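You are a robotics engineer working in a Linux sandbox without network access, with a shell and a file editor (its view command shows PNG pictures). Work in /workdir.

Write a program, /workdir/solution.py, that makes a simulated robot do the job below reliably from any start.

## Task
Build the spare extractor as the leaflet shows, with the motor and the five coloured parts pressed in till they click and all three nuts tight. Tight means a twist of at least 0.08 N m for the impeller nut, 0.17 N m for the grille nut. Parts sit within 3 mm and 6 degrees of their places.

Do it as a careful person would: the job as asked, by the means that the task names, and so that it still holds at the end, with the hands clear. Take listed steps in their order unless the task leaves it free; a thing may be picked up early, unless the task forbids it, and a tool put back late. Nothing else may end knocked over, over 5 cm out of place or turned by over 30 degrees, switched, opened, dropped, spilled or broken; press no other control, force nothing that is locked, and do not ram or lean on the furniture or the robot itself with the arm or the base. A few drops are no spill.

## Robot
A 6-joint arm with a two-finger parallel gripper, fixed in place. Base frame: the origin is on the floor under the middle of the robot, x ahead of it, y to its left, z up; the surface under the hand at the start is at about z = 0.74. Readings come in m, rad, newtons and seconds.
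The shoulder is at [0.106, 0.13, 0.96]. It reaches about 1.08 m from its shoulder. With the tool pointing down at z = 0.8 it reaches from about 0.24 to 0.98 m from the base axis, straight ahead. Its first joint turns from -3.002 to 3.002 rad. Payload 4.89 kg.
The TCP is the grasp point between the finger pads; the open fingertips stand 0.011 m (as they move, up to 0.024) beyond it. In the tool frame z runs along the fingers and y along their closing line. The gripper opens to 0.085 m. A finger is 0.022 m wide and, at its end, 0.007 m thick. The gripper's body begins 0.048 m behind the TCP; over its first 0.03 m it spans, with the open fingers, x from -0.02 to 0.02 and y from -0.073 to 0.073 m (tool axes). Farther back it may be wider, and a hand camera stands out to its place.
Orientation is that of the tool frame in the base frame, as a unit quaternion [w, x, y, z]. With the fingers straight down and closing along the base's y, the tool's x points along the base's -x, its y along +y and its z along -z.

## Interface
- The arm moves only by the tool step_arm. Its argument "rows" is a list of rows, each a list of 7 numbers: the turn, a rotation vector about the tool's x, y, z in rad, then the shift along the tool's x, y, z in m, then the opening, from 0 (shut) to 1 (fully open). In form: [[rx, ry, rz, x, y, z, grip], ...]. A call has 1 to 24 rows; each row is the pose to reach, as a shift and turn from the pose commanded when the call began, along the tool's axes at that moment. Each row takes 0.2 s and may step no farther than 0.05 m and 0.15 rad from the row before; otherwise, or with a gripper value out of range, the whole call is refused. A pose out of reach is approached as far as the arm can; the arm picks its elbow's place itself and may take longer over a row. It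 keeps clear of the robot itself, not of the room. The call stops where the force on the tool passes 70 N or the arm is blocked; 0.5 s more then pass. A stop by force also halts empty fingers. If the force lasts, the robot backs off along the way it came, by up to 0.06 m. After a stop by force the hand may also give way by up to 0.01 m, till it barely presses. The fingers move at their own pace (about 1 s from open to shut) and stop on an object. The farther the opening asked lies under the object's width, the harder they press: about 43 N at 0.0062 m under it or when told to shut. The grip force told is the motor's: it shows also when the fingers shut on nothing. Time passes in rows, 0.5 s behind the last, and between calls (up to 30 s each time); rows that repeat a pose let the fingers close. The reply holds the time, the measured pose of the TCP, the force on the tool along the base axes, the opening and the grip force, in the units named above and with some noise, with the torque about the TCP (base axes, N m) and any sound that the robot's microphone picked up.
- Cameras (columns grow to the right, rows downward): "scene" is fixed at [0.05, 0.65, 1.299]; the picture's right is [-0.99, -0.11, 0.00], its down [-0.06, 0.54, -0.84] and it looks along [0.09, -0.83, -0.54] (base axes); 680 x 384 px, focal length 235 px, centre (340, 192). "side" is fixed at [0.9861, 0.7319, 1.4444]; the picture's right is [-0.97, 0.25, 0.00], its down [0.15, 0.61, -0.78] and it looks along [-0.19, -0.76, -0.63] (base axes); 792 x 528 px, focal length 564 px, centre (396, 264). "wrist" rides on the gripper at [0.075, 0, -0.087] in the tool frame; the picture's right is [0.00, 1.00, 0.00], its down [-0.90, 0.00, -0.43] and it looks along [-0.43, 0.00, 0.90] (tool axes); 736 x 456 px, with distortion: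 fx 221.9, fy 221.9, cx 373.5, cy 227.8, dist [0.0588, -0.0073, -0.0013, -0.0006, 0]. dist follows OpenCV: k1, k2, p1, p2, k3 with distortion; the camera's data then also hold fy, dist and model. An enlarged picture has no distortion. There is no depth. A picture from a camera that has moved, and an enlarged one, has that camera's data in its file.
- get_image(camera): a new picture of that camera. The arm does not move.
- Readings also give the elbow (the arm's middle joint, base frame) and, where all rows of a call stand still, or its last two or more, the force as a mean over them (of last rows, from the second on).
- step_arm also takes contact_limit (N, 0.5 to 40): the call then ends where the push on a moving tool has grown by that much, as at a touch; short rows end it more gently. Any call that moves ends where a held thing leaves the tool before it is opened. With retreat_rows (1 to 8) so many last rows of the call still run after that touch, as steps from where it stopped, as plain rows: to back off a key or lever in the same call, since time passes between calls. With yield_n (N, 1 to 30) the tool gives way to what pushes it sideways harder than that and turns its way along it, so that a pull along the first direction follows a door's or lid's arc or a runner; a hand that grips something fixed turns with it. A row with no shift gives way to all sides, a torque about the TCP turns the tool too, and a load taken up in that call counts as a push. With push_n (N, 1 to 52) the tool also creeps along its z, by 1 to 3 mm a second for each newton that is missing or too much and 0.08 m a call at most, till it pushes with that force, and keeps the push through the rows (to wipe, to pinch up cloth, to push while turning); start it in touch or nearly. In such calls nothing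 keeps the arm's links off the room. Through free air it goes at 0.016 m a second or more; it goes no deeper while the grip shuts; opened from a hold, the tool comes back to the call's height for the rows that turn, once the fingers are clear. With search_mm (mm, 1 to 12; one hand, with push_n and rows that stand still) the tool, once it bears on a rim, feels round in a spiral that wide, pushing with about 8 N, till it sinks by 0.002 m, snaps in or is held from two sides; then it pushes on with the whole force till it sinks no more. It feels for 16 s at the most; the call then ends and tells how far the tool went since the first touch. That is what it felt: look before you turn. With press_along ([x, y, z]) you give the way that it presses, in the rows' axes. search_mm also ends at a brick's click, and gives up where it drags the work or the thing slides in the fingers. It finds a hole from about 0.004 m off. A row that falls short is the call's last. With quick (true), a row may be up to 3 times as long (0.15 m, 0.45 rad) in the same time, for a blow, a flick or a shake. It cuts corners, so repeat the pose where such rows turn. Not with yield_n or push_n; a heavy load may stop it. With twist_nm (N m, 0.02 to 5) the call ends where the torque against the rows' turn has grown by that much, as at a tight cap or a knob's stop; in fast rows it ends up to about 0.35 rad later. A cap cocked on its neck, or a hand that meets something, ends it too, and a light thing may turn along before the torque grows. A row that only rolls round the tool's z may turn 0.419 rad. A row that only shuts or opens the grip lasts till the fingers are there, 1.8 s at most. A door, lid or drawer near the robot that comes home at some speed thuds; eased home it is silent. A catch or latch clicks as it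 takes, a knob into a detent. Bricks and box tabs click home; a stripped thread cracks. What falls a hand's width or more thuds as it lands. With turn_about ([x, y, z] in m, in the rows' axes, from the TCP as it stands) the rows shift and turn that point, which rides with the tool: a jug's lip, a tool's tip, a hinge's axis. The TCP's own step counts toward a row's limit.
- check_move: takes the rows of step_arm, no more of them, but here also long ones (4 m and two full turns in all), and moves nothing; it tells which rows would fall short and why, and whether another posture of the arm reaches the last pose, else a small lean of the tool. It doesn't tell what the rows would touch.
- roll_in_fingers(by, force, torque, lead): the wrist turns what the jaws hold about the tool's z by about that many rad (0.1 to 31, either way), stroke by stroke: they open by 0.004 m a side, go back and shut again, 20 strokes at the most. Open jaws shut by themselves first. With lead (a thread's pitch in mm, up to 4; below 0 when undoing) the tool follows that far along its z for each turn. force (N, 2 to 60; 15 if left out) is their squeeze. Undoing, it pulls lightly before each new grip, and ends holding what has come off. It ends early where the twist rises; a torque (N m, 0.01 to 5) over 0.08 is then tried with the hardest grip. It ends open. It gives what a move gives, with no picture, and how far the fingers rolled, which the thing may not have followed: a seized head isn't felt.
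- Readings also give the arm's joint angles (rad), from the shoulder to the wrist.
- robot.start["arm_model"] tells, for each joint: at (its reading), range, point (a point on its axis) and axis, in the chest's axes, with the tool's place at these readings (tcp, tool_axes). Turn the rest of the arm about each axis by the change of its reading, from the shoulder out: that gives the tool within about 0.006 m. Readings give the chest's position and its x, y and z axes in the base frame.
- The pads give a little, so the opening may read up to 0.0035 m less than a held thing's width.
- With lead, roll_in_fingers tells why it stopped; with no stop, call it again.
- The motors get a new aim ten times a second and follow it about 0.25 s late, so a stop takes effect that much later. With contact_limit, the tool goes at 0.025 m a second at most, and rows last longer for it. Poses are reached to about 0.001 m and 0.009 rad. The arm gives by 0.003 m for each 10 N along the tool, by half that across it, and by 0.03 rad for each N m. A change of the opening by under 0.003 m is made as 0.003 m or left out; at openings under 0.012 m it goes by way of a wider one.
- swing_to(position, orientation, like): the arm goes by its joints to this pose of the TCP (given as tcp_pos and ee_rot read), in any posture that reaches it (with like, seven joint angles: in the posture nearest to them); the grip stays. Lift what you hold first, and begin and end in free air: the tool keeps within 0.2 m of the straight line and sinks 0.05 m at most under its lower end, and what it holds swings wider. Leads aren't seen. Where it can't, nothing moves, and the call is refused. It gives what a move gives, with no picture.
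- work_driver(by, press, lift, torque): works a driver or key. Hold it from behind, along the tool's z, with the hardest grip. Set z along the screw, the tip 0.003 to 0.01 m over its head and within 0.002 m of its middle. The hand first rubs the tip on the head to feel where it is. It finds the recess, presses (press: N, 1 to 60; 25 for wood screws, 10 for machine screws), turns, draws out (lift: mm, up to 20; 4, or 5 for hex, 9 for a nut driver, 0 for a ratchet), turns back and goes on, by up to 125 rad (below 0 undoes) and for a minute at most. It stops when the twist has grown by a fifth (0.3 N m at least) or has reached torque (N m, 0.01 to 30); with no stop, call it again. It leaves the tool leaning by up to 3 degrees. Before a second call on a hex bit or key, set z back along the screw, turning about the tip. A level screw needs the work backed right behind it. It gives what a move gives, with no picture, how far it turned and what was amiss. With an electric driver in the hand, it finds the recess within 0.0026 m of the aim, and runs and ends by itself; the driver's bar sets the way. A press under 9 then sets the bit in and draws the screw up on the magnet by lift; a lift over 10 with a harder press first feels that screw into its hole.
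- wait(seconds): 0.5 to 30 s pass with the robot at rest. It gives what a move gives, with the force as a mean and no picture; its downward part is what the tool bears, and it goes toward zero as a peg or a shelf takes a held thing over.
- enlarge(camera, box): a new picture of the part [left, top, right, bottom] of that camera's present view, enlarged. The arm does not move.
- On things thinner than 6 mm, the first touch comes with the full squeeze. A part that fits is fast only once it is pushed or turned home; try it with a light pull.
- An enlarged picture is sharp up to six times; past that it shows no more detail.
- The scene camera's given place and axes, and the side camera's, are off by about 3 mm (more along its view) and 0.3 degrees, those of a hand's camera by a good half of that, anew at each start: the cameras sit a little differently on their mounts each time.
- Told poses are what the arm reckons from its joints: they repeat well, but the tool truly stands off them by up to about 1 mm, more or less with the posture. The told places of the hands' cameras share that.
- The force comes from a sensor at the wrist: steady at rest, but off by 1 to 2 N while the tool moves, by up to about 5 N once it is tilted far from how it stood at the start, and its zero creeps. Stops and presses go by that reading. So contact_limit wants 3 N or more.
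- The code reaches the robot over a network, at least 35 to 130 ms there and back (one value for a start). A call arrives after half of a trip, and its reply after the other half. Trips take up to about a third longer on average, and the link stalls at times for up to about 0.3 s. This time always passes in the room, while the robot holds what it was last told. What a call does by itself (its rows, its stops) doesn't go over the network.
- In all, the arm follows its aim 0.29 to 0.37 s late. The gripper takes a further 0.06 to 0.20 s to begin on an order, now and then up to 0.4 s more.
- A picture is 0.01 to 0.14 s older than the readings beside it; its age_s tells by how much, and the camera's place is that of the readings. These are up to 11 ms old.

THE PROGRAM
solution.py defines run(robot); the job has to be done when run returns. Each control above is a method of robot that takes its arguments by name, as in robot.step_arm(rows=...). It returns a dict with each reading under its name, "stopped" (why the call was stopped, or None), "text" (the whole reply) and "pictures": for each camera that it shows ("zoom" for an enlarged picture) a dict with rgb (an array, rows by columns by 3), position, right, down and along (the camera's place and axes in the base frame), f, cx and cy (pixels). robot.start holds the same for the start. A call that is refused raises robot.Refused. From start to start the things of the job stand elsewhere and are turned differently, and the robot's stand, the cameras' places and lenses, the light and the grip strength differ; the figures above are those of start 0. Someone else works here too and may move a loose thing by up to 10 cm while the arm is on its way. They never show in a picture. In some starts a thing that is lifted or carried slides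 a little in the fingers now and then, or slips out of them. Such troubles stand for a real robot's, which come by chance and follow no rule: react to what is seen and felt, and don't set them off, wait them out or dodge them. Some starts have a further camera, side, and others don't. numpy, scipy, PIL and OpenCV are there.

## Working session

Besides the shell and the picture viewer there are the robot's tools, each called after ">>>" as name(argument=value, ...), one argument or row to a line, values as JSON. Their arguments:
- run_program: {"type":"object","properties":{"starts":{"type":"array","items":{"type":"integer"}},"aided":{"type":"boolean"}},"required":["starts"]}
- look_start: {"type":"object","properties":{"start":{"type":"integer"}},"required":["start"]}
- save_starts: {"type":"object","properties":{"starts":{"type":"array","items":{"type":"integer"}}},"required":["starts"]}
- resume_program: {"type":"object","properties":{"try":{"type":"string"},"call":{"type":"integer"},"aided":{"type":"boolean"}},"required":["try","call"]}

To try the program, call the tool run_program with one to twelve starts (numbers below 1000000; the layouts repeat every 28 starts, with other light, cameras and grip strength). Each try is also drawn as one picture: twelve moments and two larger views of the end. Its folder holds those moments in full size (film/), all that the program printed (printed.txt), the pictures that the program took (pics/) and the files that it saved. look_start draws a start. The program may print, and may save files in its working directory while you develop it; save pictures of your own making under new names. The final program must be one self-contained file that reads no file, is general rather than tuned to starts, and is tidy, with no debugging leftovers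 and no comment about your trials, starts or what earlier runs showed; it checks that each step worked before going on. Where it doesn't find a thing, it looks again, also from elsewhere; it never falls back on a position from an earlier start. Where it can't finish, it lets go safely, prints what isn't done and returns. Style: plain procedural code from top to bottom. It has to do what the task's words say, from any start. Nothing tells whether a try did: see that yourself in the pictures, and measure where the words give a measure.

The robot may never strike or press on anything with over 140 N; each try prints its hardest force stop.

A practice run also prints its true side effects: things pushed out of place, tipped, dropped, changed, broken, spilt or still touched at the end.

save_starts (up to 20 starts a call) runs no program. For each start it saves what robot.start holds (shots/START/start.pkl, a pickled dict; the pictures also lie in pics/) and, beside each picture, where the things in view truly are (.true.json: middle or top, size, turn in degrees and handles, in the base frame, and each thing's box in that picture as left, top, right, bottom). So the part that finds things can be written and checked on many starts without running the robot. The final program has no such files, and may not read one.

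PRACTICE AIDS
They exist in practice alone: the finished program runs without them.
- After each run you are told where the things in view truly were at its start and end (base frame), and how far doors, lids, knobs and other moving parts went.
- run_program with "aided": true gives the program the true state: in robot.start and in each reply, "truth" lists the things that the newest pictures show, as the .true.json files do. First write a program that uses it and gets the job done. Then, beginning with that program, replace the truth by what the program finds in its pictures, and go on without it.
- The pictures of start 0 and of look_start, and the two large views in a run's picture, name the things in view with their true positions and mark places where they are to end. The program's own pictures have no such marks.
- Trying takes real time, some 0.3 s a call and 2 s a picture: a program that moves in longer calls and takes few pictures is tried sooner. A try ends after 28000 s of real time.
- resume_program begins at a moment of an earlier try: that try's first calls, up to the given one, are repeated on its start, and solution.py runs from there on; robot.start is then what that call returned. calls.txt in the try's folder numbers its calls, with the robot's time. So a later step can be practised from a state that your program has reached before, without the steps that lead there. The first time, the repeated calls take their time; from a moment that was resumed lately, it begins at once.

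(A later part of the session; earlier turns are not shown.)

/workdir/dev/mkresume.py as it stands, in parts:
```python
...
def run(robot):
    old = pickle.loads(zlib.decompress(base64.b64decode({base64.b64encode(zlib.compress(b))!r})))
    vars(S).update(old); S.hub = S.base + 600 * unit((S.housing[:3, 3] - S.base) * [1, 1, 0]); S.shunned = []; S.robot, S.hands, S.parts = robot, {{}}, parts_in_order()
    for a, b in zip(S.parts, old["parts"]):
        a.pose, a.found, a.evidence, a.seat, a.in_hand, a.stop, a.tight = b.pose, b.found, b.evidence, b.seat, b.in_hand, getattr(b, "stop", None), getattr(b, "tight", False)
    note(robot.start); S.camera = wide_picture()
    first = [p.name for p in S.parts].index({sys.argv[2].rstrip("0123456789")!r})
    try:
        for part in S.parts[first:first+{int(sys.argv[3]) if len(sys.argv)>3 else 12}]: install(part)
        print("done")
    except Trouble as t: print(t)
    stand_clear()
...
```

```bash
cd /workdir/src; cat g_see.py
```

```text
# ---------------------------------------------------------------- seeing the parts

def ramp(value, zero, one):
    return np.clip((value - zero) / (one - zero), 0, 1)


def resembles(pic, rgb, look):
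    """How much these colours of a picture look like a part's, from 0 to 1."""
    tint = chroma(rgb) - S.bench_chroma
    strength = np.linalg.norm(tint, axis=-1)
    if look in TINTS:
        wanted = np.array(TINTS[look])
        return ramp(strength / np.linalg.norm(wanted), 0.4, 0.6) * ramp(unit(tint) @ unit(wanted), 0.95, 0.978)
    coarse = pic.rgb[::8, ::8]
    bench = coarse[like_bench(coarse)]
    light = lightness(rgb) - np.percentile(lightness(bench if len(bench) > 20 else coarse), 85 if look == "black" else 50)
    pale = ramp(strength, 0.45, 0.35)
    plain = pale * ramp(tint @ [0.72, -0.69], 0.04, 0.09)
    return {"white": plain * ramp(light, 0.0, 0.2),
            "grey": plain * ramp(light, 0.55, 0.35),
            "black": plain * ramp(light, -0.1, -0.35),
            "metal": np.maximum(plain, pale * ramp(abs(light), 0.4, 0.7))}[look]


def silhouette(pic, pose, hull, spacing):
    """Points along the outline of a convex body, anticlockwise as seen, with the directions along it."""
    local = apply(invert(pic.pose) @ pose, hull)
    flat = local[:, :2] / np.maximum(local[:, 2:], 1)
    corners = hull[cv2.convexHull(flat.astype(np.float32), clockwise=True, returnPoints=False)[:, 0]]
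    sides = np.roll(corners, -1, 0) - corners
    sight = unit(corners - apply(invert(pose), pic.pose[:3, 3]))
    ends = np.cumsum(np.linalg.norm(np.cross(sides, sight), axis=1))
    along = np.arange(spacing / 2, ends[-1], spacing)
    index = np.searchsorted(ends, along)
    rest = (ends[index] - along) / np.diff(ends, prepend=0)[index]
    return corners[index] + (1 - rest[:, None]) * sides[index], unit(sides[index])


def part_outline(part, pic, pose):
    """The edges of a part that face the camera."""
    eye = apply(invert(pose), pic.pose[:3, 3])
    spacing = max(part.radius / 22, 0.8 * np.linalg.norm(eye) / pic.focal[0])
    curves = [silhouette(pic, pose, hull, spacing) for hull in part.hulls]
    for radius, z, x in part.rims:
        points, tangents = loop(circle(radius, z, int(np.clip(6 * radius / spacing, 16, 60)), x))
        curves.append((points, tangents) if eye[2] > z else (points[:0], tangents[:0]))
    for radius, z in part.bands:
        points, tangents = loop(circle(radius, z, 60))
        facing = np.sum(unit(points * [1, 1, 0]) * unit(eye - points), 1) > 0.3
        curves.append((points[facing], tangents[facing]))
    points, tangents = (np.vstack(v) for v in zip(*curves))
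    if len(part.solids) > 1 and len(points):
        clear = unscreened(eye, points, pack([(np.eye(4), part.solids)]), -1.0)
        points, tangents = points[clear], tangents[clear]
    return points, tangents


def likeness(part, pic, points, screens):
    """How much these points have a part's colour in a picture, and what share of them is in sight."""
    pixels = project(pic, points)
    seen = in_picture(pic, pixels, 2) & in_sight(pic, points, screens)
    if not seen.any():
        return 0.0, 0.0
    return resembles(pic, sample(pic.rgb, pixels[None, seen])[0], part.look).mean(), seen.mean()


def surroundings(part, pic, pose):
    """Points of the bench that show just outside a part."""
    eye = pic.pose[:3, 3]
    points, tangents = silhouette(pic, pose, part.skin, part.radius / 6)
    sight = unit(apply(pose, points) - eye)
    outward = unit(np.cross(sight, tangents @ pose[:3, :3].T))
    sight = apply(pose, points) + outward * (2 + 1.5 * grain_of(pic, pose[:3, 3])) - eye
    return eye + sight * (S.bench - eye[2]) / np.minimum(sight[:, 2:], -1)


def grain_of(pic, point):
    """The size of a pixel at this point."""
    return np.linalg.norm(point - pic.pose[:3, 3]) / pic.focal[0]


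def fit_part(part, pic, pose, reaches, screens, spread=(10, 10, 0, 0, 0, 0.4), axes=None):
    tint = TINTS.get(part.look) if part.hulls else None
    fit = fit_outline([pic], lambda p, at: part_outline(part, p, at), tint, pose, spread, reaches, screens, axes)
    fit.likeness, fit.seen = likeness(part, pic, apply(fit.pose, part.core), screens)
    fit.outside = likeness(part, pic, surroundings(part, pic, fit.pose), screens)[0]
    fit.quality = fit.support * fit.likeness * (1 - 0.7 * fit.outside)
    return fit


def best_fit(part, pic, place, screens):
    """The way of resting that fits a picture best, for a part whose middle shows in front of this place."""
    eye, scale = pic.pose[:3, 3], float(np.clip(part.radius / 6, 3, 10)) if part.hulls else 3.5
    yaws = np.arange(0, 360 if part.bands else 180, 22.5 if part.round else 15) * DEG
    ways = [[turn(Z * yaw) @ turn(axis * math.pi / 2) for yaw in yaws] for axis in [0 * Z] + part.rests]
    if part.round:
        ways[0] = [shift(offset) for offset in (0 * Z, *circle(part.radius / 4, 0, 6))]
    best = []
    for starts in ways:
        fits = []
        for start in starts:
            pose = resting(part, start, place)
            patch = apply(pose, part.patch)
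            pose = shift(eye + (place - eye) * (patch[2] - eye[2]) / (place[2] - eye[2]) - patch + start[:3, 3]) @ pose
            fits.append(fit_part(part, pic, pose, (2 * scale, scale), screens))
        best += sorted(fits, key=lambda fit: -fit.quality)[:4]
    fits = [fit_part(part, pic, fit.pose, (scale, 2, 1), screens) for fit in best]
    return max(fits, key=lambda fit: fit.quality * min(1, fit.seen + 0.5))


def candidates(part, pic, view):
    """Places in a flat view where a patch of the part's colour and size lies, best first."""
    outer = part.radius + 4
    line = np.arange(-(outer + 10) // view.step, (outer + 10) // view.step + 1) * view.step
    radius = np.hypot(*np.meshgrid(line - line.mean(), line - line.mean()))
    _, _, _, half_x, half_y, _, body, bore = max(part.solids, key=lambda row: row[3] + row[6])
    inner = (radius < (body or min(half_x, half_y)) + 1) & (radius >= bore - 3)
    around = (radius > outer) & (radius < outer + 10) | (radius < bore - 18)
    seen = view.seen.astype(np.float32)
    match = resembles(pic, view.rgb, part.look).astype(np.float32) * seen
    means = []
    for kernel in (inner, around):
        kernel = (kernel / kernel.sum()).astype(np.float32)
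        share = cv2.filter2D(seen, -1, kernel)
        means.append(cv2.filter2D(match, -1, kernel) / np.maximum(share, 0.6))
    score = means[0] - 0.7 * means[1]
    places = []
    while len(places) < 3 and score.max() > 0.25:
        places.append(view.points[np.unravel_index(score.argmax(), score.shape)])
        score[np.linalg.norm(view.points - places[-1], axis=-1) < 1.5 * outer] = 0
    return places


def found_solids(*ignored):
    return obstacles(*ignored, *(part for part in S.parts if not part.found))


def accept(part, fit):
    """Takes a fit as the part's pose; what is known of its ends is kept if it has hardly moved."""
    pose = fit.pose
    if part.ends and part.pose is not None:
        pose = max((pose, end_for_end(part, pose)), key=lambda option: option[:3, 2] @ part.pose[:3, 2])
        if pose[:3, 2] @ part.pose[:3, 2] < 0.9 or np.linalg.norm(apply(pose, part.middle) - middle_of(part)) > 8:
            part.evidence = 0.0
    part.pose, part.found = pose, True


def lettering(part, pic, pose, screens):
    """1 if a box shows its white lettering on top, -1 if that end is plain, 0 if it can't be seen well."""
    half_x, half_y = part.solids[0][3:5]
    points = apply(pose, grid(np.arange(3 - half_x, half_x - 2.9, 0.4), np.arange(3 - half_y, half_y - 2.9, 0.4), [27]))
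    pixels = project(pic, points)
    seen = in_picture(pic, pixels) & in_sight(pic, points, screens)
    if seen.mean() < 0.5 or unit(pic.pose[:3, 3] - points[0]) @ pose[:3, 2] < 0.4:
        return 0
    tint = (chroma(sample(pic.rgb, pixels[None, seen])[0]) - S.bench_chroma - [0.12, -0.12]) @ unit(np.array(TINTS[part.look]))
    palest = np.percentile(tint, 3) / np.median(tint)
    TRACE("letter", part.name, round(palest, 2), round(seen.mean(), 2))
    return 1 if palest < 0.55 else -1 if palest > 0.7 and seen.mean() > 0.8 else 0


def weigh_ends(part, pic):
    """Adds what a close picture tells about which end is the top, and turns the pose over if need be."""
    screens, poses = found_solids(part), (part.pose, end_for_end(part, part.pose))
    if part.ends == "label":
        part.evidence += 1.5 * (lettering(part, pic, poses[0], screens) - lettering(part, pic, poses[1], screens))
    elif part.ends == "chamfer" and abs(part.pose[2, 2]) < 0.5:
        as_is, turned = (fit_part(part, pic, pose, (1, 0.6), screens).misfit for pose in poses)
        TRACE("chamfer", part.name, round(as_is), round(turned), round(pic.pose[:3, 2] @ part.pose[:3, 2], 2))
        part.evidence += np.clip((turned - as_is) / 25, -1.5, 1.5)
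    if part.evidence < 0:
        part.pose, part.evidence = poses[1], -part.evidence
    part.evidence = min(part.evidence, 1.4)


def identify(part, place):
    """Takes an enlarged picture of a place and takes what lies there for this part, if it is that."""
    pic = close_picture(place, 1.4 * part.radius + 8)
    screens = found_solids(part)
    fit = best_fit(part, pic, place, screens)
    rivals = [other for other in S.parts if part.torque and other.torque and other.look != part.look]
    bar = max([part.bar] + [best_fit(other, pic, place, screens).quality for other in rivals[:1]])
    TRACE("identify", part.name, part, pic, fit, bar)
    taken = any(np.linalg.norm(middle_of(other) - apply(fit.pose, part.middle)) < 10
                for other in S.parts if other.found and other is not part and other.look == part.look)
    part.found = fit.quality > bar and fit.seen > 0.4 and not taken
    if part.found:
        accept(part, fit)
        weigh_ends(part, pic)
    return part.found


def take_stock():
    """Checks the loose parts that the hand camera shows now, and looks for those that are missing."""
    pic = wide_picture()
    loose = [part for part in S.parts if part.seat is None and part is not S.held]
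    for part in loose:
        if part.found and grain_of(pic, middle_of(part)) < 1.6:
            fit = fit_part(part, pic, part.pose, (4, 2), found_solids(part))
            moved = np.linalg.norm(apply(fit.pose, part.middle) - middle_of(part))
            if fit.seen > 0.7 and (fit.quality < 0.65 * part.bar or moved > 4):
                part.found = fit.likeness > 0.5 and identify(part, apply(fit.pose, part.patch))
    missing = sorted((part for part in loose if not part.found), key=lambda part: (part.look not in TINTS, -part.radius))
    if not missing:
        return
    eye = pic.pose[:3, 3]
    view = flat_view(pic, eye, 12, 2 * round(eye[2] - S.bench), 2)
    view.seen &= inside(S.top, view.points) > 5
    for pose, solids in S.fixtures + [(part.pose, part.solids) for part in S.parts if part.found]:
        cover(view, pose, solids, 2)
    for part in missing:
        screens = found_solids()
        fits = [best_fit(part, pic, place, screens) for place in candidates(part, pic, view) if grain_of(pic, place) < 2.2]
        for fit in sorted(fits, key=lambda fit: -fit.quality * fit.seen)[:2]:
            if fit.quality > 0.7 * part.bar and fit.seen > 0.4 and identify(part, apply(fit.pose, part.patch)):
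                cover(view, part.pose, part.solids, 2)
                break


def search(wanted):
    """Looks over the bench, from above and then from the side, till these parts are found."""
    views = [(middle_of(part), 260, -Z) for part in wanted if part.pose is not None]
    views += [(on_bench(x, y), 290, -Z) for x, y in ((-330, -60), (-40, -150), (300, -60))]
    for x, y in ((0, 130), (130, 0), (0, -120), (-130, 0)):
        views.append((on_bench(x, y), 190, unit(S.housing[:3, :3] @ [-x, -y, -700])))
    views += [(on_bench(x, y), 290, -Z) for x, y in ((400, 130), (520, -100), (-520, -100), (-380, 150))]
    for x, y in ((0, -70), (40, 85), (-40, 85), (0, -20)):
        views.append((on_bench(x, y), 230, unit(S.housing[:3, :3] @ [-x, -2 * y, -1.5 * abs(y)])))
    for target, distance, direction in views:
        if all(part.found for part in wanted):
            break
        if go_and_view(target, distance, directions=[direction]):
            take_stock()
    return all(part.found for part in wanted)


def inspect(part):
    """Measures from nearby where a part lies, and which of its ends is the top."""
    for _ in range(4):
        if not part.found and not search([part]):
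            raise Trouble(f"the {part.name} was not found")
        place = apply(part.pose, part.patch)
        go_and_view(place, 135 + part.radius)
        take_stock()
        near = part.found and np.linalg.norm(apply(part.pose, part.patch) - place) < 30
        if near and identify(part, apply(part.pose, part.patch)):
            break
    else:
        raise Trouble(f"the {part.name} could not be measured")
    axis = part.pose[:3, 2]
    if abs(axis[2]) > 0.7:
        views = [[-Z]] if part.ends == "label" else []
    elif part.ends == "label":
        views = [[unit(axis - Z), unit(-axis - Z)], [unit(axis - 0.8 * Z)], [unit(-axis - 0.8 * Z)]]
    else:
        views = [[unit(side * np.cross(axis, Z) - 1.5 * Z)] for side in (1, -1)]
    for directions in views:
        if part.ends and part.evidence < 1 and go_and_view(middle_of(part), 150, directions=directions, slack=22):
            identify(part, middle_of(part))
```

```bash
cd /workdir/src; cat h_plan.py j_run.py debug.py
```

```text
# ---------------------------------------------------------------- planning how to move a part

def grasps(part, pose, handles, tilts):
    """Tool poses and widths by which a part can be held, the handiest first."""
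    options = []
    for point, axis, width, dip in handles:
        centre = apply(pose, point)
        if axis is not None:
            closings = [pose[:3, :3] @ axis]
        elif abs(pose[2, 2]) > 0.7:
            closings = [heading(angle) for angle in np.arange(0, 180, 15) * DEG]
        else:
            closings = [np.cross(pose[:3, 2], Z)]
        for closing, sense, tilt in itertools.product([c for c in closings if abs(c[2]) < 0.3], (1, -1),
                                                      {*tilts, *(-t for t in tilts)}):
            y = sense * unit(closing * [1, 1, 0])
            z = apply(turn(y * tilt * DEG), -Z)
            x = np.cross(y, z)
            if pose[2, 2] < -0.7 and tilt:
                tip = centre + unit(z * [1, 1, 0]) * (min(part.skin.max(0)) - 2.5) - 11 * np.sign(x[2]) * x
            else:
                tip = centre + 11 * np.clip(2 * x[2], -1, 1) * x
                tip[2] = max(S.bench + 2, centre[2] - dip) + 11 * abs(x[2])
            tool = frame(x, y, z, tip - fingertip(width) * z)
            joints = joints_for(tool)
            if joints is not None and joints_for(shift(25 * Z + 15 * unit((S.base - tip) * [1, 1, 0])) @ tool) is not None:
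                askew = np.linalg.norm(point - Z * part.solids[0][2]) + 25 * max(0, -x[2]) + 3 * max(0, -dip)
                options.append((abs(tilt) + askew + 0.1 * width + 2 * abs(joints[5]), tool, width))
    return [option[1:] for option in sorted(options, key=lambda option: option[0])]


def way_out(tool, width, solids, margin, load=None):
    """A free straight shift from a pose to one that is well clear of everything; None if there is none."""
    if load is not None:
        margin = min(margin, clearances(joints_for(tool), width, solids, load)[0] - 0.2)
    inward = math.atan2(*(S.base - tool[:3, 3])[1::-1])
    slanted = [unit(Z + lean * heading(inward + a * DEG)) for lean in (0.45, 1.2, 2.5) for a in (0, 45, -45, 90, -90, 135, -135, 180)]
    for direction in [Z, -tool[:3, 2], *slanted]:
        for length in range(4, 150, 4):
            room = room_at(shift(direction * length) @ tool, width, solids, load)
            if room < max(margin, -0.5):
                break
            if room >= 15 and length * direction[2] >= (30 if load is None else 22):
                return direction * length
    return None


def station(part, pose, tool, width, gap, margin, lift=0.0):
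    """How the hand comes to and leaves a part at this pose, empty and, from lift above it, loaded; or None."""
    opening, above = min(OPEN, width + 2 * gap), shift(Z * lift) @ tool
    S.patience -= 1
    if joints_for(tool) is None or joints_for(above) is None:
        return None
    if any(distance < 20 and angle < 0.2 for distance, angle in (gap_between(tool, other) for other in S.shunned)):
        return None
    others, with_part = obstacles(part), obstacles(part, more=[(pose, part.solids)])
    if (min(room_at(at, w, others) for at in (tool, above) for w in (width, opening)) < margin
            or room_at(tool, opening, with_part) < min(margin, 1)):
        return None
    empty = way_out(tool, opening, with_part, min(margin, 1))
    if empty is None:
        return None
    loaded = way_out(above, width, others, margin, apply(invert(above) @ shift(Z * lift) @ pose, part.skin))
    if loaded is None:
        return None
    return SimpleNamespace(pose=pose, tool=tool, width=width, opening=opening, empty=empty, loaded=loaded, seat=None)


def by_effort(poses, in_hand, joints):
    """Those poses of a held part that the arm reaches, the ones nearest to a posture first."""
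    options = []
    for pose in poses:
        there = joints_for(pose @ invert(in_hand))
        if there is not None:
            options.append((abs(there - joints).sum() + 1.5 * abs(there[5]), pose))
    return [pose for _, pose in sorted(options, key=lambda option: option[0])]


def seat_station(part, tool, in_hand, width):
    """Where a part that is held so can be set into the housing; None if it can't."""
    if part.clicks and min(apply(invert(in_hand), grid((-11, 11), [0], [fingertip(width)]))[:, 2]) < part.entry + 2:
        return None
    for seat in part.seats:
        if any(other.seat == seat and other.look == part.look for other in S.parts):
            continue
        yaws = np.arange(0, 360, 15 if part.round else 180) * DEG
        poses = [S.housing @ shift(seat) @ turn(Z * yaw) for yaw in yaws]
        for pose in by_effort(poses, in_hand, joints_for(tool)):
            if joints_for(shift(unit((pose[:3, 3] - S.base) * [1, 1, 0]) * 8) @ pose @ invert(in_hand)) is not None:
                stop = station(part, pose, pose @ invert(in_hand), width, 4, 1.8, part.entry + 4)
                if stop:
                    stop.seat = seat
                    return stop
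    return None


def free_spots(part, near):
    """Open places on the bench within easy reach."""
    line = np.arange(-960, 961, 20.0)
    points = grid(line, line, [0]) + [*S.base[:2], S.bench + 15]
    radius = np.linalg.norm((points - S.base)[:, :2], axis=1)
    useful = (radius > 400) & (radius < 960) & (inside(S.top, points) > 50 + 0.5 * part.radius)
    points, radius = points[useful], radius[useful]
    room = distances(points, obstacles(part)) - 0.75 * part.radius
    cost = (0.08 * np.linalg.norm(points - near, axis=1) + 0.3 * np.maximum(0, abs(radius - 600) - 80)
            + 0.5 * np.maximum(0, 260 - inside(S.room, points)) - np.minimum(room, 90))
    cost[room < 18] = np.inf
    spots = []
    while len(spots) < 7 and len(cost) and cost.min() < np.inf:
        spots.append(points[cost.argmin()])
        cost[np.linalg.norm(points - spots[-1], axis=1) < 60] = np.inf
    return spots


def bench_stations(part, tool, in_hand, width, spots, up):
    """Where a part that is held so can be set down with its top upwards (1), sideways (0) or downwards (-1)."""
    pose, others = tool @ in_hand, obstacles(part)
    for angle in (0, math.pi / 2, -math.pi / 2):
        turned = turn(unit(tool[:3, 1] * [1, 1, 0]) * angle) @ pose
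        steepest = turned[:3, np.argmax(abs(turned[2, :3]))]
        level = np.cross(steepest * np.sign(steepest[2]), Z) if up or not part.round else np.cross(turned[:3, 2], turned[:3, 2] * [1, 1, 0])
        turned = turn(unit(level) * math.asin(min(1.0, np.linalg.norm(level)))) @ turned
        there, hand = resting(part, turned, Z) @ invert(in_hand), hand_spheres(width)
        if abs(turned[2, 2] - up) > 0.1 or there[2, 2] > -0.45 or min(apply(there, hand[:, :3])[:, 2] - hand[:, 3]) < S.bench + 1.2:
            continue
        for spot in spots:
            poses = [resting(part, turn(Z * yaw) @ turned, spot) for yaw in np.arange(0, 360, 30) * DEG]
            for goal in by_effort(poses, in_hand, joints_for(tool)):
                skin = apply(goal, part.skin)
                free = S.patience > 0 and min(inside(S.top, skin).min(), distances(skin, others).min()) > 12
                stop = free and station(part, goal, goal @ invert(in_hand), width, 7, 6)
                if stop:
                    yield stop


def plan_move(part, pose, gap, margin, relocate=False):
    """A grasp and a goal that bring a part nearer to its seat; None if there are none with this much room.

    An upright part goes to its seat, a lying one is stood up and one that is upside down is laid down.
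    With relocate the part is only carried to a place from which that can be done.
    """
    up = round(pose[2, 2])
    if relocate:
        tilts = (0, 5, 10, 15, 20, 25, 32, 38, 42, 45, 48, 52, 57)
    elif up < 1:
        tilts = (45, 50)
    else:
        tilts = (0,) if part.torque else (0, 12, 20, 28)
    spots = free_spots(part, pose[:3, 3]) if relocate or up < 1 else []
    others = obstacles(part)
    for tool, width in grasps(part, pose, part.handles + part.tips * relocate, tilts):
        if S.patience <= 0 or room_at(tool, width + 2 * gap, others) < margin:
            continue
        in_hand = invert(tool) @ pose
        if up == 1 and not relocate:
            goals = filter(None, [seat_station(part, tool, in_hand, width)])
        else:
            goals = bench_stations(part, tool, in_hand, width, spots, up if relocate else up + 1)
        start = None
        for goal in itertools.islice(goals, 6):
            start = start or station(part, pose, tool, width, gap, margin)
            if not start:
                break
            if goal.seat or plan_move(part, goal.pose, *ROOMS[0]):
                return start, goal
    return None


def choose_move(part):
    """The roomiest way to bring a part on from where it is, or else to carry off a neighbour that is in the way."""
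    loose = [other for other in S.parts if other.found and other.seat is None and other is not part]
    neighbours = [other for other in loose if distances(apply(other.pose, other.skin), pack([(part.pose, part.solids)])).min() < 35]
    for mover in [part, *neighbours]:
        for (gap, margin), relocate in itertools.product(ROOMS, (False, True) if mover is part else (True,)):
            S.patience = 400
            move = plan_move(mover, mover.pose, gap, margin, relocate)
            if move:
                return mover, *move
    S.shunned = []
    return None


def pressing_poses(point, opening):
    """Free tool poses whose fingertips rest on a point, the most upright first."""
    solids, options = obstacles(), []
    for azimuth, tilt in itertools.product(np.arange(0, 360, 15) * DEG, (0, 8, 16, 24, 35, 45)):
        tool = pointing_down(azimuth) @ turn(Y * tilt * DEG)
        tool[:3, 3] = point - apply(tool, [-11 * np.sign(tool[2, 0].round(2)), 0, fingertip(opening)])
        joints = joints_for(shift(Z * 35) @ tool)
        if joints is not None and joints[2] > 0.25:
            options.append((tilt + abs(joints - S.joints).sum(), tool))
    for _, tool in sorted(options, key=lambda option: option[0]):
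        if min(room_at(shift(Z * lift) @ tool, opening, solids) for lift in (12, 25)) > 3:
            yield tool


def plan_drag(part):
    """A tool pose on the front of a part's top, and a free way to draw it to where it can be grasped."""
    body, others = pack([(part.pose, part.solids[:1])]), obstacles(part)
    skin = apply(part.pose, skin_of(part.solids[:1]))
    top, inset = np.r_[apply(part.pose, Z * part.solids[0][2])[:2], skin[:, 2].max()], 2 + 0.08 * part.radius
    inward = math.atan2(*(S.base - top)[1::-1])
    for length, angle in itertools.product((40, 70, 100, 130), (0, 20, -20, 40, -40, 60, -60, 90, -90)):
        direction = heading(inward + angle * DEG)
        way, point = length * direction, top
        while distances((point - inset * Z)[None], body)[0] < -0.9 * inset:
            point = point + direction
        passed = np.vstack([skin + share * way for share in np.linspace(0.2, 1, 5)])
        if min(distances(passed, others).min(), inside(S.top, passed).min()) < min(8, distances(skin, others).min() - 1):
            continue
        for tool in pressing_poses(point, 0):
            if all(room_at(shift(share * way) @ tool, 0, others) > 1.5 for share in np.linspace(0, 1, 8)):
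                S.patience = 150
                if plan_move(part, shift(0.8 * way) @ part.pose, *ROOMS[0], relocate=True):
                    return tool, way
                break
    raise Trouble(f"there is no room to take the {part.name}")


# ---------------------------------------------------------------- the job

def begin(robot):
    S.robot, S.hands, S.lens, S.clicked, S.held, S.room, S.fixtures = robot, {}, np.eye(4), False, None, None, []
    S.base = (np.array(robot.start["chest position"]) + robot.start["arm_model"]["point"][0]) * 1000
    S.bench, S.opening, S.parts, S.retreat, S.shunned, S.unloaded = 740.0, OPEN, parts_in_order(), [], [], np.zeros(3)
    note(robot.start)
    S.camera = picture_from(robot.start["pictures"]["wrist"])
    S.mount, S.hub = invert(S.tool) @ S.camera.told, S.tool[:3, 3]


def recover():
    """Gets the hand empty and into free air after a step has failed."""
    part = S.held
    if part is not None and S.width < S.grip - 1.5:
        part.pose, part.found, part.evidence, S.held = resting(part, np.eye(4), S.tool[:3, 3]), False, 0.0, None
    if S.retreat:
        ease_off()
        if S.held is None:
            set_opening(S.release)
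        back_off()
    if S.held is not None:
        S.patience, spots = 400, free_spots(part, S.tool[:3, 3])
        stop = next(bench_stations(part, S.tool, part.in_hand, S.grip, spots, round(held_pose(part)[2, 2])), None)
        if stop is None:
            raise Trouble(f"there is no room to set the {part.name} down")
        set_down(part, stop)


def install(part):
    """Brings a part from where it lies into its seat.

    Where a step fails it begins anew, and by another grasp if it has failed in the same way before.
    """
    setbacks, planned, S.shunned = [], [], []
    for _ in range(24):
        try:
            recover()
            SAVE(part.name + str(_))
            if part.seat is None:
                inspect(part)
                move = choose_move(part)
                if move is None:
                    drag(part)
                    continue
                mover, start, goal = move
                planned = [start.tool, goal.tool]
                TRACE("move", mover.name, mover.evidence, start.tool[2, 2], start.width, start.opening, goal.seat, start.empty, goal.loaded)
                pick(mover, start)
                (build_in if goal.seat else set_down)(mover, goal)
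            if part.seat is not None:
                make_sure(part)
                part.done = True
                return
        except (Trouble, S.robot.Refused) as trouble:
            print(trouble)
            TRACE("TROUBLE", trouble)
            if str(trouble) in setbacks:
                S.shunned, planned = S.shunned + planned, []
            setbacks.append(str(trouble))
            if len(setbacks) > 9 or sum("not found" in text for text in setbacks) > 1:
                break
    raise Trouble(f"the {part.name} could not be built in")


def stand_clear():
    """Sets down what the hand still holds and lifts it clear."""
    for _ in range(3):
        try:
            recover()
            travel(arm_frames(raised(S.tool, S.bench + 300))[-1])
            return
        except (Trouble, S.robot.Refused) as trouble:
            print(trouble)


def run(robot):
    begin(robot)
    try:
        survey_room()
        search(S.parts)
        for part in S.parts:
            install(part)
    except (Trouble, robot.Refused) as trouble:
        print(trouble)
    stand_clear()
    missing = [part.name for part in S.parts if not part.done]
    print("Not done: " + ", ".join(missing) if missing else "The extractor is built.")


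# ================= development layer =================
import pickle, traceback, copy as _copy, time as _time
np.set_printoptions(precision=2, suppress=True, linewidth=200)
_TN=['terminal block','humidity sensor','timer module','pilot lamp','motor capacitor','fan motor','inlet ring','fan impeller','impeller nut','fan grille','grille nut','grille nut']
_lines, _crops, _states = [], [], {}
def _truth_error(part, pose):
    i = [p is part for p in S.parts].index(True); c = apply(pose, part.middle)
    T = [np.array(t['centre']) * 1000 - c for t in (getattr(S.robot, 'truth', None) or []) if t['name'] == _TN[i]]
    return min(T, key=np.linalg.norm) if T else None
def _crop(pic, part, pose, text, size=200):
    pts, _ = part_outline(part, pic, pose); px = project(pic, apply(pose, pts)); c = project(pic, apply(pose, part.middle))
    h = max(14, 1.5 * part.radius / grain_of(pic, pose[:3, 3])); k = size / (2 * h)
    M = np.array([[k, 0, size / 2 - k * c[0]], [0, k, size / 2 - k * c[1]]]); im = cv2.warpAffine(pic.rgb, M, (size, size))[..., ::-1].clip(0, 255).astype(np.uint8).copy()
    for p in (px @ M[:, :2].T + M[:, 2])[::2]: cv2.circle(im, (int(round(p[0])), int(round(p[1]))), 1, (255, 0, 255), -1)
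    cv2.putText(im, text, (2, 12), 0, .4, (0, 255, 255), 1); return im
def TRACE(kind, *a):
    n = len(S.robot.log) - 1
    if len(a) > 3 and hasattr(a[3], 'support'):
        name, part, pic, fit = a[:4]
        _crops.append((n, kind, name, _crop(pic, part, fit.pose, f'{n} {kind[:5]} {name[:9]} {fit.support:.2f}')))
        a = (name, f"q {getattr(fit,'quality',0):.2f} sup {fit.support:.2f} like {getattr(fit,'likeness',0):.2f} out {getattr(fit,'outside',0):.2f} seen {getattr(fit,'seen',0):.2f} up {fit.pose[2,2]:.2f} grain {grain_of(pic,fit.pose[:3,3]):.2f} err", _truth_error(part, fit.pose), *a[4:])
    _lines.append(f'{n} {kind} ' + ' '.join(f'{v:.2f}' if isinstance(v, float) else str(v) for v in a))
def SAVE(name):
    _states[name] = (len(S.robot.log) - 1, pickle.dumps({k: v for k, v in vars(S).items() if k not in ('robot', 'camera', 'hands')}))
class _Rec:
    def __init__(self, robot):
        self._r = robot; self.start = robot.start; self.Refused = robot.Refused; self.log = [('start', {}, self._strip(robot.start))]; self.truth = robot.start.get('truth')
    def _strip(self, r):
        r = dict(r)
        if r.get('pictures'): r['pictures'] = {k: {a: b for a, b in c.items() if a != 'rgb'} for k, c in r['pictures'].items()}
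        return r
    def __getattr__(self, name):
        def call(**kw):
            r = getattr(self._r, name)(**kw); self.log.append((name, kw, self._strip(r))); self.last = r
            if r.get('pictures') and 'truth' in r: self.truth = r['truth']
            if r.get('stopped') and 'as was asked' not in r['stopped']: TRACE('STOPPED', r['stopped'])
            if 'heard' in r.get('text', ''): TRACE('HEARD', r['text'].partition('heard')[2].split('\n')[0])
            return r
        return call
_run = run
def run(robot):
    rec = _Rec(robot); t = _time.process_time()
    try:
        _run(rec)
    except Exception:
        print(traceback.format_exc()[-500:])
    print('calls', len(rec.log), 'pictures', sum(bool(l[2].get('pictures')) for l in rec.log), 'robot time', max(l[2].get('time_s',0) for l in rec.log), 'cpu', round(_time.process_time() - t))
    if type(robot).__name__ != 'Replay':
        pickle.dump(rec.log, open('log.pkl', 'wb')); pickle.dump(_states, open('states.pkl', 'wb')); open('trace.txt', 'w').write('\n'.join(_lines) + '\n')
        pickle.dump([(n, k, m, cv2.imencode('.jpg', im)[1]) for n, k, m, im in _crops], open('crops.pkl', 'wb'))
```

```bash
cd /workdir/src; cat i_do.py
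```

```text
# ---------------------------------------------------------------- taking and setting down

def held_pose(part):
    return S.tool @ part.in_hand


def height_over(tool):
    return S.tool[2, 3] - tool[2, 3]


def back_off():
    """Goes back the way that leads into free air."""
    while S.retreat:
        follow(straight(S.retreat[0], 12))
        S.retreat.pop(0)


def ease_off():
    """Draws the tool's aim back till it barely presses."""
    for _ in range(4):
        excess = S.force - S.unloaded
        excess[2] = max(0, excess[2] - 2)
        if np.linalg.norm(excess) < 2.5:
            break
        send([shift(excess * [0.08, 0.08, 0.33]) @ S.tool] * 3)


def lower(tool, force=4):
    """Goes straight down by touch to the level of a tool pose; returns how far above it something was met."""
    touch_down(shift(-(height_over(tool) + 3) * Z) @ S.tool, force)
    return height_over(tool)


def check_grip(part, width):
    if not -3.8 < S.width - width < 1.5:
        raise Trouble(f"the {part.name} is not between the fingers")


def take_hold(part, stop, tool):
    """Goes down from above a part to this tool pose and shuts the jaws on it."""
    S.retreat, S.release, S.unloaded = [shift(stop.empty) @ tool], stop.opening, S.force
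    if touch_down(shift(unit(stop.empty) * 2) @ tool, 8, 4):
        raise Trouble(f"the hand met something on its way to the {part.name}")
    settle(tool)
    set_opening(stop.width - 7)
    follow([S.tool])
    TRACE("grip", part.name, S.width, stop.width, S.force)
    check_grip(part, stop.width)


def pick(part, stop):
    """Takes a part by a planned grasp, after a last look from just above it."""
    travel(shift(stop.empty) @ stop.tool, stop.opening)
    settle(shift(stop.empty) @ stop.tool)
    pic = close_picture(middle_of(part), 1.3 * part.radius + 6)
    fit = fit_part(part, pic, part.pose, (3, 1.5, 1), found_solids(part), (2, 2, 0.3, 0, 0, 0.05))
    grip = apply(invert(part.pose) @ stop.tool, Z * fingertip(stop.width))
    offset = (apply(fit.pose, grip) - apply(part.pose, grip)) * [1, 1, 0]
    TRACE("hover", part.name, part, pic, fit, offset)
    if fit.seen > 0.25 and (fit.likeness < 0.5 or fit.quality < 0.4 * part.bar or np.linalg.norm(offset) > 4):
        raise Trouble(f"the {part.name} has moved")
    tool = shift(offset) @ stop.tool
    take_hold(part, stop, tool)
    part.in_hand, S.held, S.grip = invert(stop.tool) @ stop.pose, part, S.width
    S.retreat = [shift(stop.loaded) @ tool]
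    back_off()
    check_grip(part, stop.width)


def see_in_hand(part):
    """Measures how a part sits between the fingers; it counts as slid or tipped only if that fits far better."""
    pose = held_pose(part)
    pic = close_picture(apply(pose, part.middle), 1.2 * part.radius + 4)
    screens, axes = obstacles(), S.tool[:3, :3]
    firm = fit_part(part, pic, pose, (2, 1, 0.7), screens, (0.8, 0.6, 0.15, 0.004, 0.012, 0.012), axes)
    slides = [fit_part(part, pic, shift(-drop * Z) @ pose, (2, 1, 0.7), screens, (1.5, 0.6, 1.5, 0.004, 0.012, 0.012), axes)
              for drop in (2.5, 5, 7.5, 10)]
    slid = min(slides, key=lambda fit: fit.misfit)
    fit = slid if slid.misfit < 0.65 * firm.misfit - 30 else firm
    tipped = fit_part(part, pic, fit.pose, (6, 3, 1.5, 0.7), screens, (4, 0.6, 4, 0.004, 0.2, 0.012), axes)
    if (gap_between(tipped.pose, pose)[1] > 8 * DEG or fit.support < 0.45) and tipped.misfit < 0.5 * fit.misfit - 20:
        fit = tipped
    TRACE("inhand", part.name, part, pic, fit, (apply(fit.pose, part.middle) - apply(pose, part.middle)) @ axes, round(firm.misfit), round(slid.misfit), round(tipped.misfit), "firm" if fit is firm else "SLID" if fit is slid else "TIPPED")
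    if fit.support > 0.3:
        part.in_hand = invert(S.tool) @ fit.pose


def let_go(stop):
    """Eases the push, opens the jaws and draws the hand back."""
    ease_off()
    S.held, S.retreat, S.release = None, [shift(stop.empty) @ S.tool], stop.opening
    set_opening(stop.opening)
    back_off()


def set_down(part, stop):
    """Sets the held part down on the bench."""
    travel(shift(stop.loaded) @ stop.tool)
    check_grip(part, stop.width)
    see_in_hand(part)
    tool = stop.pose @ invert(part.in_hand)
    if room_at(tool, S.width, obstacles(), floor=0.3) < 1:
        tool = stop.tool
    S.retreat, S.release = [shift(stop.loaded) @ tool], stop.opening
    follow(straight(S.retreat[0]))
    if not touch_down(shift(6 * Z) @ tool, 6, 4):
        settle(shift(6 * Z) @ tool)
    S.unloaded = S.force
    height = lower(tool)
    TRACE("setdown", part.name, height)
    if height > 8:
        raise Trouble(f"the {part.name} met something above the bench")
    part.pose, part.found = resting(part, stop.pose, apply(held_pose(part), part.middle)), True
    let_go(stop)


def set_fingertips(tool, opening):
    """Comes down from above a tool pose till the fingertips touch."""
    travel(shift(Z * 35) @ tool, opening)
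    S.retreat, S.release, S.unloaded = [shift(Z * 35) @ tool], opening, S.force
    if not touch_down(shift(Z * 11) @ tool, 6, 4):
        settle(shift(Z * 11) @ tool)
        S.unloaded = S.force
        lower(tool)


def push(force, path, **options):
    """Presses straight down while the tool goes through these poses."""
    send(path, push_n=force, press_along=[float(v) for v in -S.tool[2, :3]], **options)
    TRACE("push", force, S.tool[:3, 3] - S.housing[:3, 3], S.force)


def drag(part):
    """Draws a part that can't be grasped where it lies over the bench, with the fingertips pressed on its top."""
    tool, way = plan_drag(part)
    set_fingertips(tool, 0)
    TRACE("drag", part.name, way, height_over(tool))
    if abs(height_over(tool)) > 2.8:
        raise Trouble(f"the {part.name} is not under the fingertips")
    push(10, [S.tool] * 6)
    push(10, straight(shift(way) @ S.tool, 6))
    part.pose, S.retreat = shift((S.tool - tool)[:3, 3] * [1, 1, 0]) @ part.pose, [shift(Z * 35) @ S.tool]
    ease_off()
    back_off()


# ---------------------------------------------------------------- building in

def press(part, most, tool):
    """Presses ever harder, and without straying sideways, till a part is home; returns the height left."""
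    start = S.tool[:3, 3]
    for force in (10, 18, 25, 32, 39, 46, 52):
        home = (S.clicked and height_over(tool) < 1.8) if part.clicks else height_over(tool) < 0.8
        if home or force > most or (force > 25 and height_over(tool) > SOCKET_HEIGHT - 1.2):
            break
        stray = S.tool[:3, 3] - start - 0.1 * (S.force - S.unloaded)
        push(force, [shift(-stray * [1, 1, 0]) @ S.tool] * 6)
    return height_over(tool)


def seat_in_view(part, stop):
    """The pose of a part's seat as the hand camera sees the housing from here."""
    radius = 105 if part.seats[0][:2] == (0, 0) or part.torque else 45
    pic = close_picture(apply(S.housing, [*stop.seat[:2], 0]), radius)
    screens = [(held_pose(part), part.solids)]
    fit = fit_housing([pic], S.housing, (2, 1, 0.7), (1, 1, 0.15, 0, 0, 0.002), more=screens)
    pose = fit.pose @ invert(S.housing) @ stop.pose
    TRACE("seat", part.name, f"sup {fit.support:.2f} share {fit.share:.2f}", pose[:3, 3] - stop.pose[:3, 3])
    return pose if fit.support > 0.4 else stop.pose


def feel_in(part, tool):
    """Lowers the held part and feels round for the hole wherever it catches; returns the height left.

    Only a part that is well in and binds is pushed harder.
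    """
    height, stalls = lower(tool), 0
    TRACE("touch", part.name, height)
    while height > part.snug and stalls < (3 if height < part.entry - 14 else 1):
        push(8 + 7 * stalls, [S.tool] * 6, search_mm=4)
        send([turn_about(apply(held_pose(part), part.middle), rotation_of(tool @ invert(S.tool))) @ S.tool] * 3)
        ease_off()
        before, height = height, lower(tool, 7)
        stalls += height > before - 1.5
        TRACE("feel", part.name, height, S.tool[:2, 3] - tool[:2, 3], rotation_of(tool @ invert(S.tool)) / DEG, S.force)
    return height


def hook_in(part, tool):
    """Dips the held side of the ring into the collar, draws it to the wall and lets the far side down."""
    seat = tool @ part.in_hand
    out = unit((tool - seat)[:3, 3] * [1, 1, 0])
    lean, foot = np.cross(Z, out) * 4.5 * DEG, seat[:3, 3] + 52 * out
    leaning = turn_about(foot, lean) @ tool
    follow(straight(shift((part.entry + 3) * Z - 1.5 * out) @ leaning))
    touch_down(shift(3.5 * Z - 1.5 * out) @ leaning)
    TRACE("hook1", height_over(leaning), S.force)
    touch_down(shift(3 * out) @ S.tool, 3)
    TRACE("hook2", (S.tool - leaning)[:3, 3] @ out, S.force)
    lower(leaning, 6)
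    TRACE("hook3", height_over(leaning), S.force)
    ease_off()
    touch_down(turn_about(apply(S.tool @ invert(leaning), foot), -lean) @ S.tool, 6, 0.5)
    part.top = apply(invert(seat), seat[:3, 3] - 50.5 * out + 28 * Z)
    return lower(tool)


def insert(part, stop):
    """Brings the held part into its socket or on to its pin; returns the tool pose at which it would be home."""
    travel(shift(stop.loaded + Z * (part.entry + 4)) @ stop.tool)
    check_grip(part, stop.width)
    see_in_hand(part)
    above = shift(Z * (part.entry + 4))
    tool = stop.pose @ invert(part.in_hand)
    if room_at(tool, stop.opening, obstacles()) < 0.3 or joints_for(shift(stop.loaded) @ above @ tool) is None:
        raise Trouble(f"the {part.name} has slid too far in the fingers")
    follow(straight(shift(stop.loaded) @ above @ tool))
    S.retreat, S.release = [above @ tool, shift(stop.loaded) @ above @ tool], stop.opening
    follow(straight(shift(unit(stop.loaded) * 8) @ above @ tool, 12))
    seat = stop.pose if "grille" in part.name else seat_in_view(part, stop)
    for x, y in ((0, 0), (0, 0), (1.2, 0), (-1.2, 0), (0, 1.2), (0, -1.2), (2.5, 0), (-2.5, 0)):
        check_grip(part, stop.width)
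        see_in_hand(part)
        tool = shift(S.tool[:3, :2] @ [x, y] * [1, 1, 0]) @ seat @ invert(part.in_hand)
        settle(above @ tool, part.in_hand[:3, 3])
        S.unloaded = S.force
        if part.ends:
            lower(tool)
            TRACE("touch", part.name, height_over(tool))
            height = press(part, 18, tool)
        else:
            height = (hook_in if part.look == "grey" else feel_in)(part, tool)
        ease_off()
        TRACE("insert", part.name, x, y, height, S.tool[:2, 3] - tool[:2, 3], S.force)
        if S.clicked or height < part.snug:
            return shift((S.tool - tool)[:3, 3] * [1, 1, 0]) @ tool
        follow(straight(shift(Z * max(4, part.entry + 4 - height)) @ S.tool, 5))
    raise Trouble(f"the {part.name} did not go in")


def screw_home(part, tool):
    """Turns a nut that stands on its thread till it is tight; tool is the hand's pose when it is home."""
    height, stops = height_over(tool), 0
    for _ in range(9):
        reply = note(S.robot.roll_in_fingers(by=25, force=15, torque=part.torque, lead=PITCH))
        S.opening = S.width
        rolled = float(re.search(r"fingers rolled: ([-\d.]+)", reply["text"]).group(1))
        height = max(0.3, height - PITCH * rolled / (2 * math.pi))
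        TRACE("roll", part.name, rolled, height, S.tool[:3, 3] - tool[:3, 3], reply["stopped"])
        stops = stops + 1 if "torque asked for" in (reply["stopped"] or "") else 0
        part.tight = stops > 1 and rolled < 0.6
        if part.tight:
            break
        settle(shift(Z * height) @ tool)


def build_in(part, stop):
    """Sets the held part into the housing, screws it down if it is a nut, and lets go of it."""
    S.clicked = False
    stop.tool = insert(part, stop)
    part.pose, part.seat, part.stop, part.tight, S.held = stop.tool @ part.in_hand, stop.seat, stop, False, None
    if part.torque:
        screw_home(part, stop.tool)
    let_go(stop)


def feel_top(part):
    """Sets the fingertips on a part's top and presses it down; returns how far it is from home."""
    tool = next(pressing_poses(apply(part.pose, part.top), part.straddle), None)
    if tool is None:
        raise Trouble(f"there is no room to press the {part.name}")
    set_fingertips(tool, part.straddle)
    TRACE("top", part.name, height_over(tool), S.clicked)
    height = press(part, part.force if height_over(tool) > -2.5 else 0, tool)
    ease_off()
    back_off()
    TRACE("pressed", part.name, height, S.clicked)
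    return height


def take_back(part, height):
    """Takes a part that stands this far above its seat out of the housing again."""
    stop = part.stop
    tool = shift(Z * height) @ stop.tool
    travel(shift(stop.empty) @ tool, stop.opening)
    take_hold(part, stop, tool)
    for _ in range(5 if part.torque else 0):
        reply = note(S.robot.roll_in_fingers(by=-25, force=30, lead=-PITCH))
        TRACE("unroll", S.width, height_over(tool), reply["text"][:300])
        if S.width < stop.width + 1:
            break
    set_opening(stop.width - 7)
    follow(straight(shift(Z * max(part.entry + 4, height + 4)) @ stop.tool, 4))
    check_grip(part, stop.width)
    part.seat, S.held, S.grip, S.retreat = None, part, S.width, [shift(stop.loaded) @ S.tool]


def make_sure(part):
    """Checks by touch that a part is down and fast; if it is not, it is taken out again."""
    height = feel_top(part)
    if height < -2.5:
        part.seat, part.found, part.evidence = None, False, 0.0
        raise Trouble(f"the {part.name} is not in its seat")
    if height > 1.8 or part.clicks and not S.clicked or part.torque and not part.tight:
        take_back(part, 0 if part.look == "grey" else max(0, height))
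        if part.ends and height <= 1.8:
            part.in_hand, part.evidence = end_for_end(part, part.in_hand), 1.4
        raise Trouble(f"the {part.name} did not go home")
```

```bash
cd /workdir; python dev/mkresume.py 032_start77 grille2 1 && sed -i 's/^    note(robot.start); S.camera = wide_picture()$/    S.parts[11].found=False; S.parts[11].pose=None; note(robot.start); S.camera = wide_picture()/' solution.py && grep -c "parts\[11\].found" solution.py
```

```text
1903 /workdir/solution.py
call 651
1
```

>>> resume_program(
  try="032_start77",
  call=651,
  aided=true,
)

```text
start 77: the program ran to its end; ended at 1670 s after 166 calls; force stops 0; side effects: none; picture: runs/033_start77/film.png
truly, at the start (base frame, m): inlet ring middle [0.587, -0.465, 0.754], turned 129.0 degrees; fan impeller middle [0.718, -0.335, 0.752], turned 13.0 degrees; fan grille middle [1.12, -0.06, 0.766], turned -83.0 degrees; timer module middle [0.548, -0.262, 0.751], turned -75.0 degrees; humidity sensor middle [0.504, -0.378, 0.749], turned 79.0 degrees; terminal block middle [0.788, -0.394, 0.748], turned 41.0 degrees; motor capacitor middle [1.036, 0.258, 0.75], turned 29.0 degrees; pilot lamp middle [0.835, -0.005, 0.747], turned 153.0 degrees; fan motor middle [0.656, -0.148, 0.76], turned 25.0 degrees; impeller nut middle [0.574, -0.171, 0.746], turned 48.0 degrees; grille nut middle [0.716, -0.205, 0.747], turned 146.0 degrees; grille nut middle [0.972, 0.063, 0.747], turned -74.0 degrees
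truly, at the end (base frame, m): inlet ring middle [0.87, -0.163, 0.813], turned 166.0 degrees; fan impeller middle [0.871, -0.163, 0.819], turned 16.0 degrees; fan grille middle [1.192, -0.097, 0.766], turned -83.0 degrees; timer module middle [0.867, -0.067, 0.813], turned -135.0 degrees; humidity sensor middle [0.772, -0.161, 0.813], turned 45.0 degrees; terminal block middle [0.966, -0.169, 0.812], turned -135.0 degrees; motor capacitor middle [0.87, -0.259, 0.812], turned -149.0 degrees; pilot lamp middle [0.817, -0.11, 0.813], turned 130.0 degrees; fan motor middle [0.87, -0.163, 0.8], turned 120.0 degrees; impeller nut middle [0.87, -0.163, 0.838], turned 54.0 degrees; grille nut middle [0.716, -0.205, 0.747], turned 146.0 degrees; grille nut middle [0.972, 0.063, 0.747], turned -74.0 degrees
the grille is not under the fingertips
the grille is not under the fingertips
the grille is not under the fingertips
the grille is not under the fingertips
the grille is not under the fingertips
the grille is not under the fingertips
the grille is not under the fingertips
the grille is not under the fingertips
the grille is not under the fingertips
the grille is not under the fingertips
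the grille could not be built in
calls 167 pictures 45 robot time 1670.3 cpu 26
```

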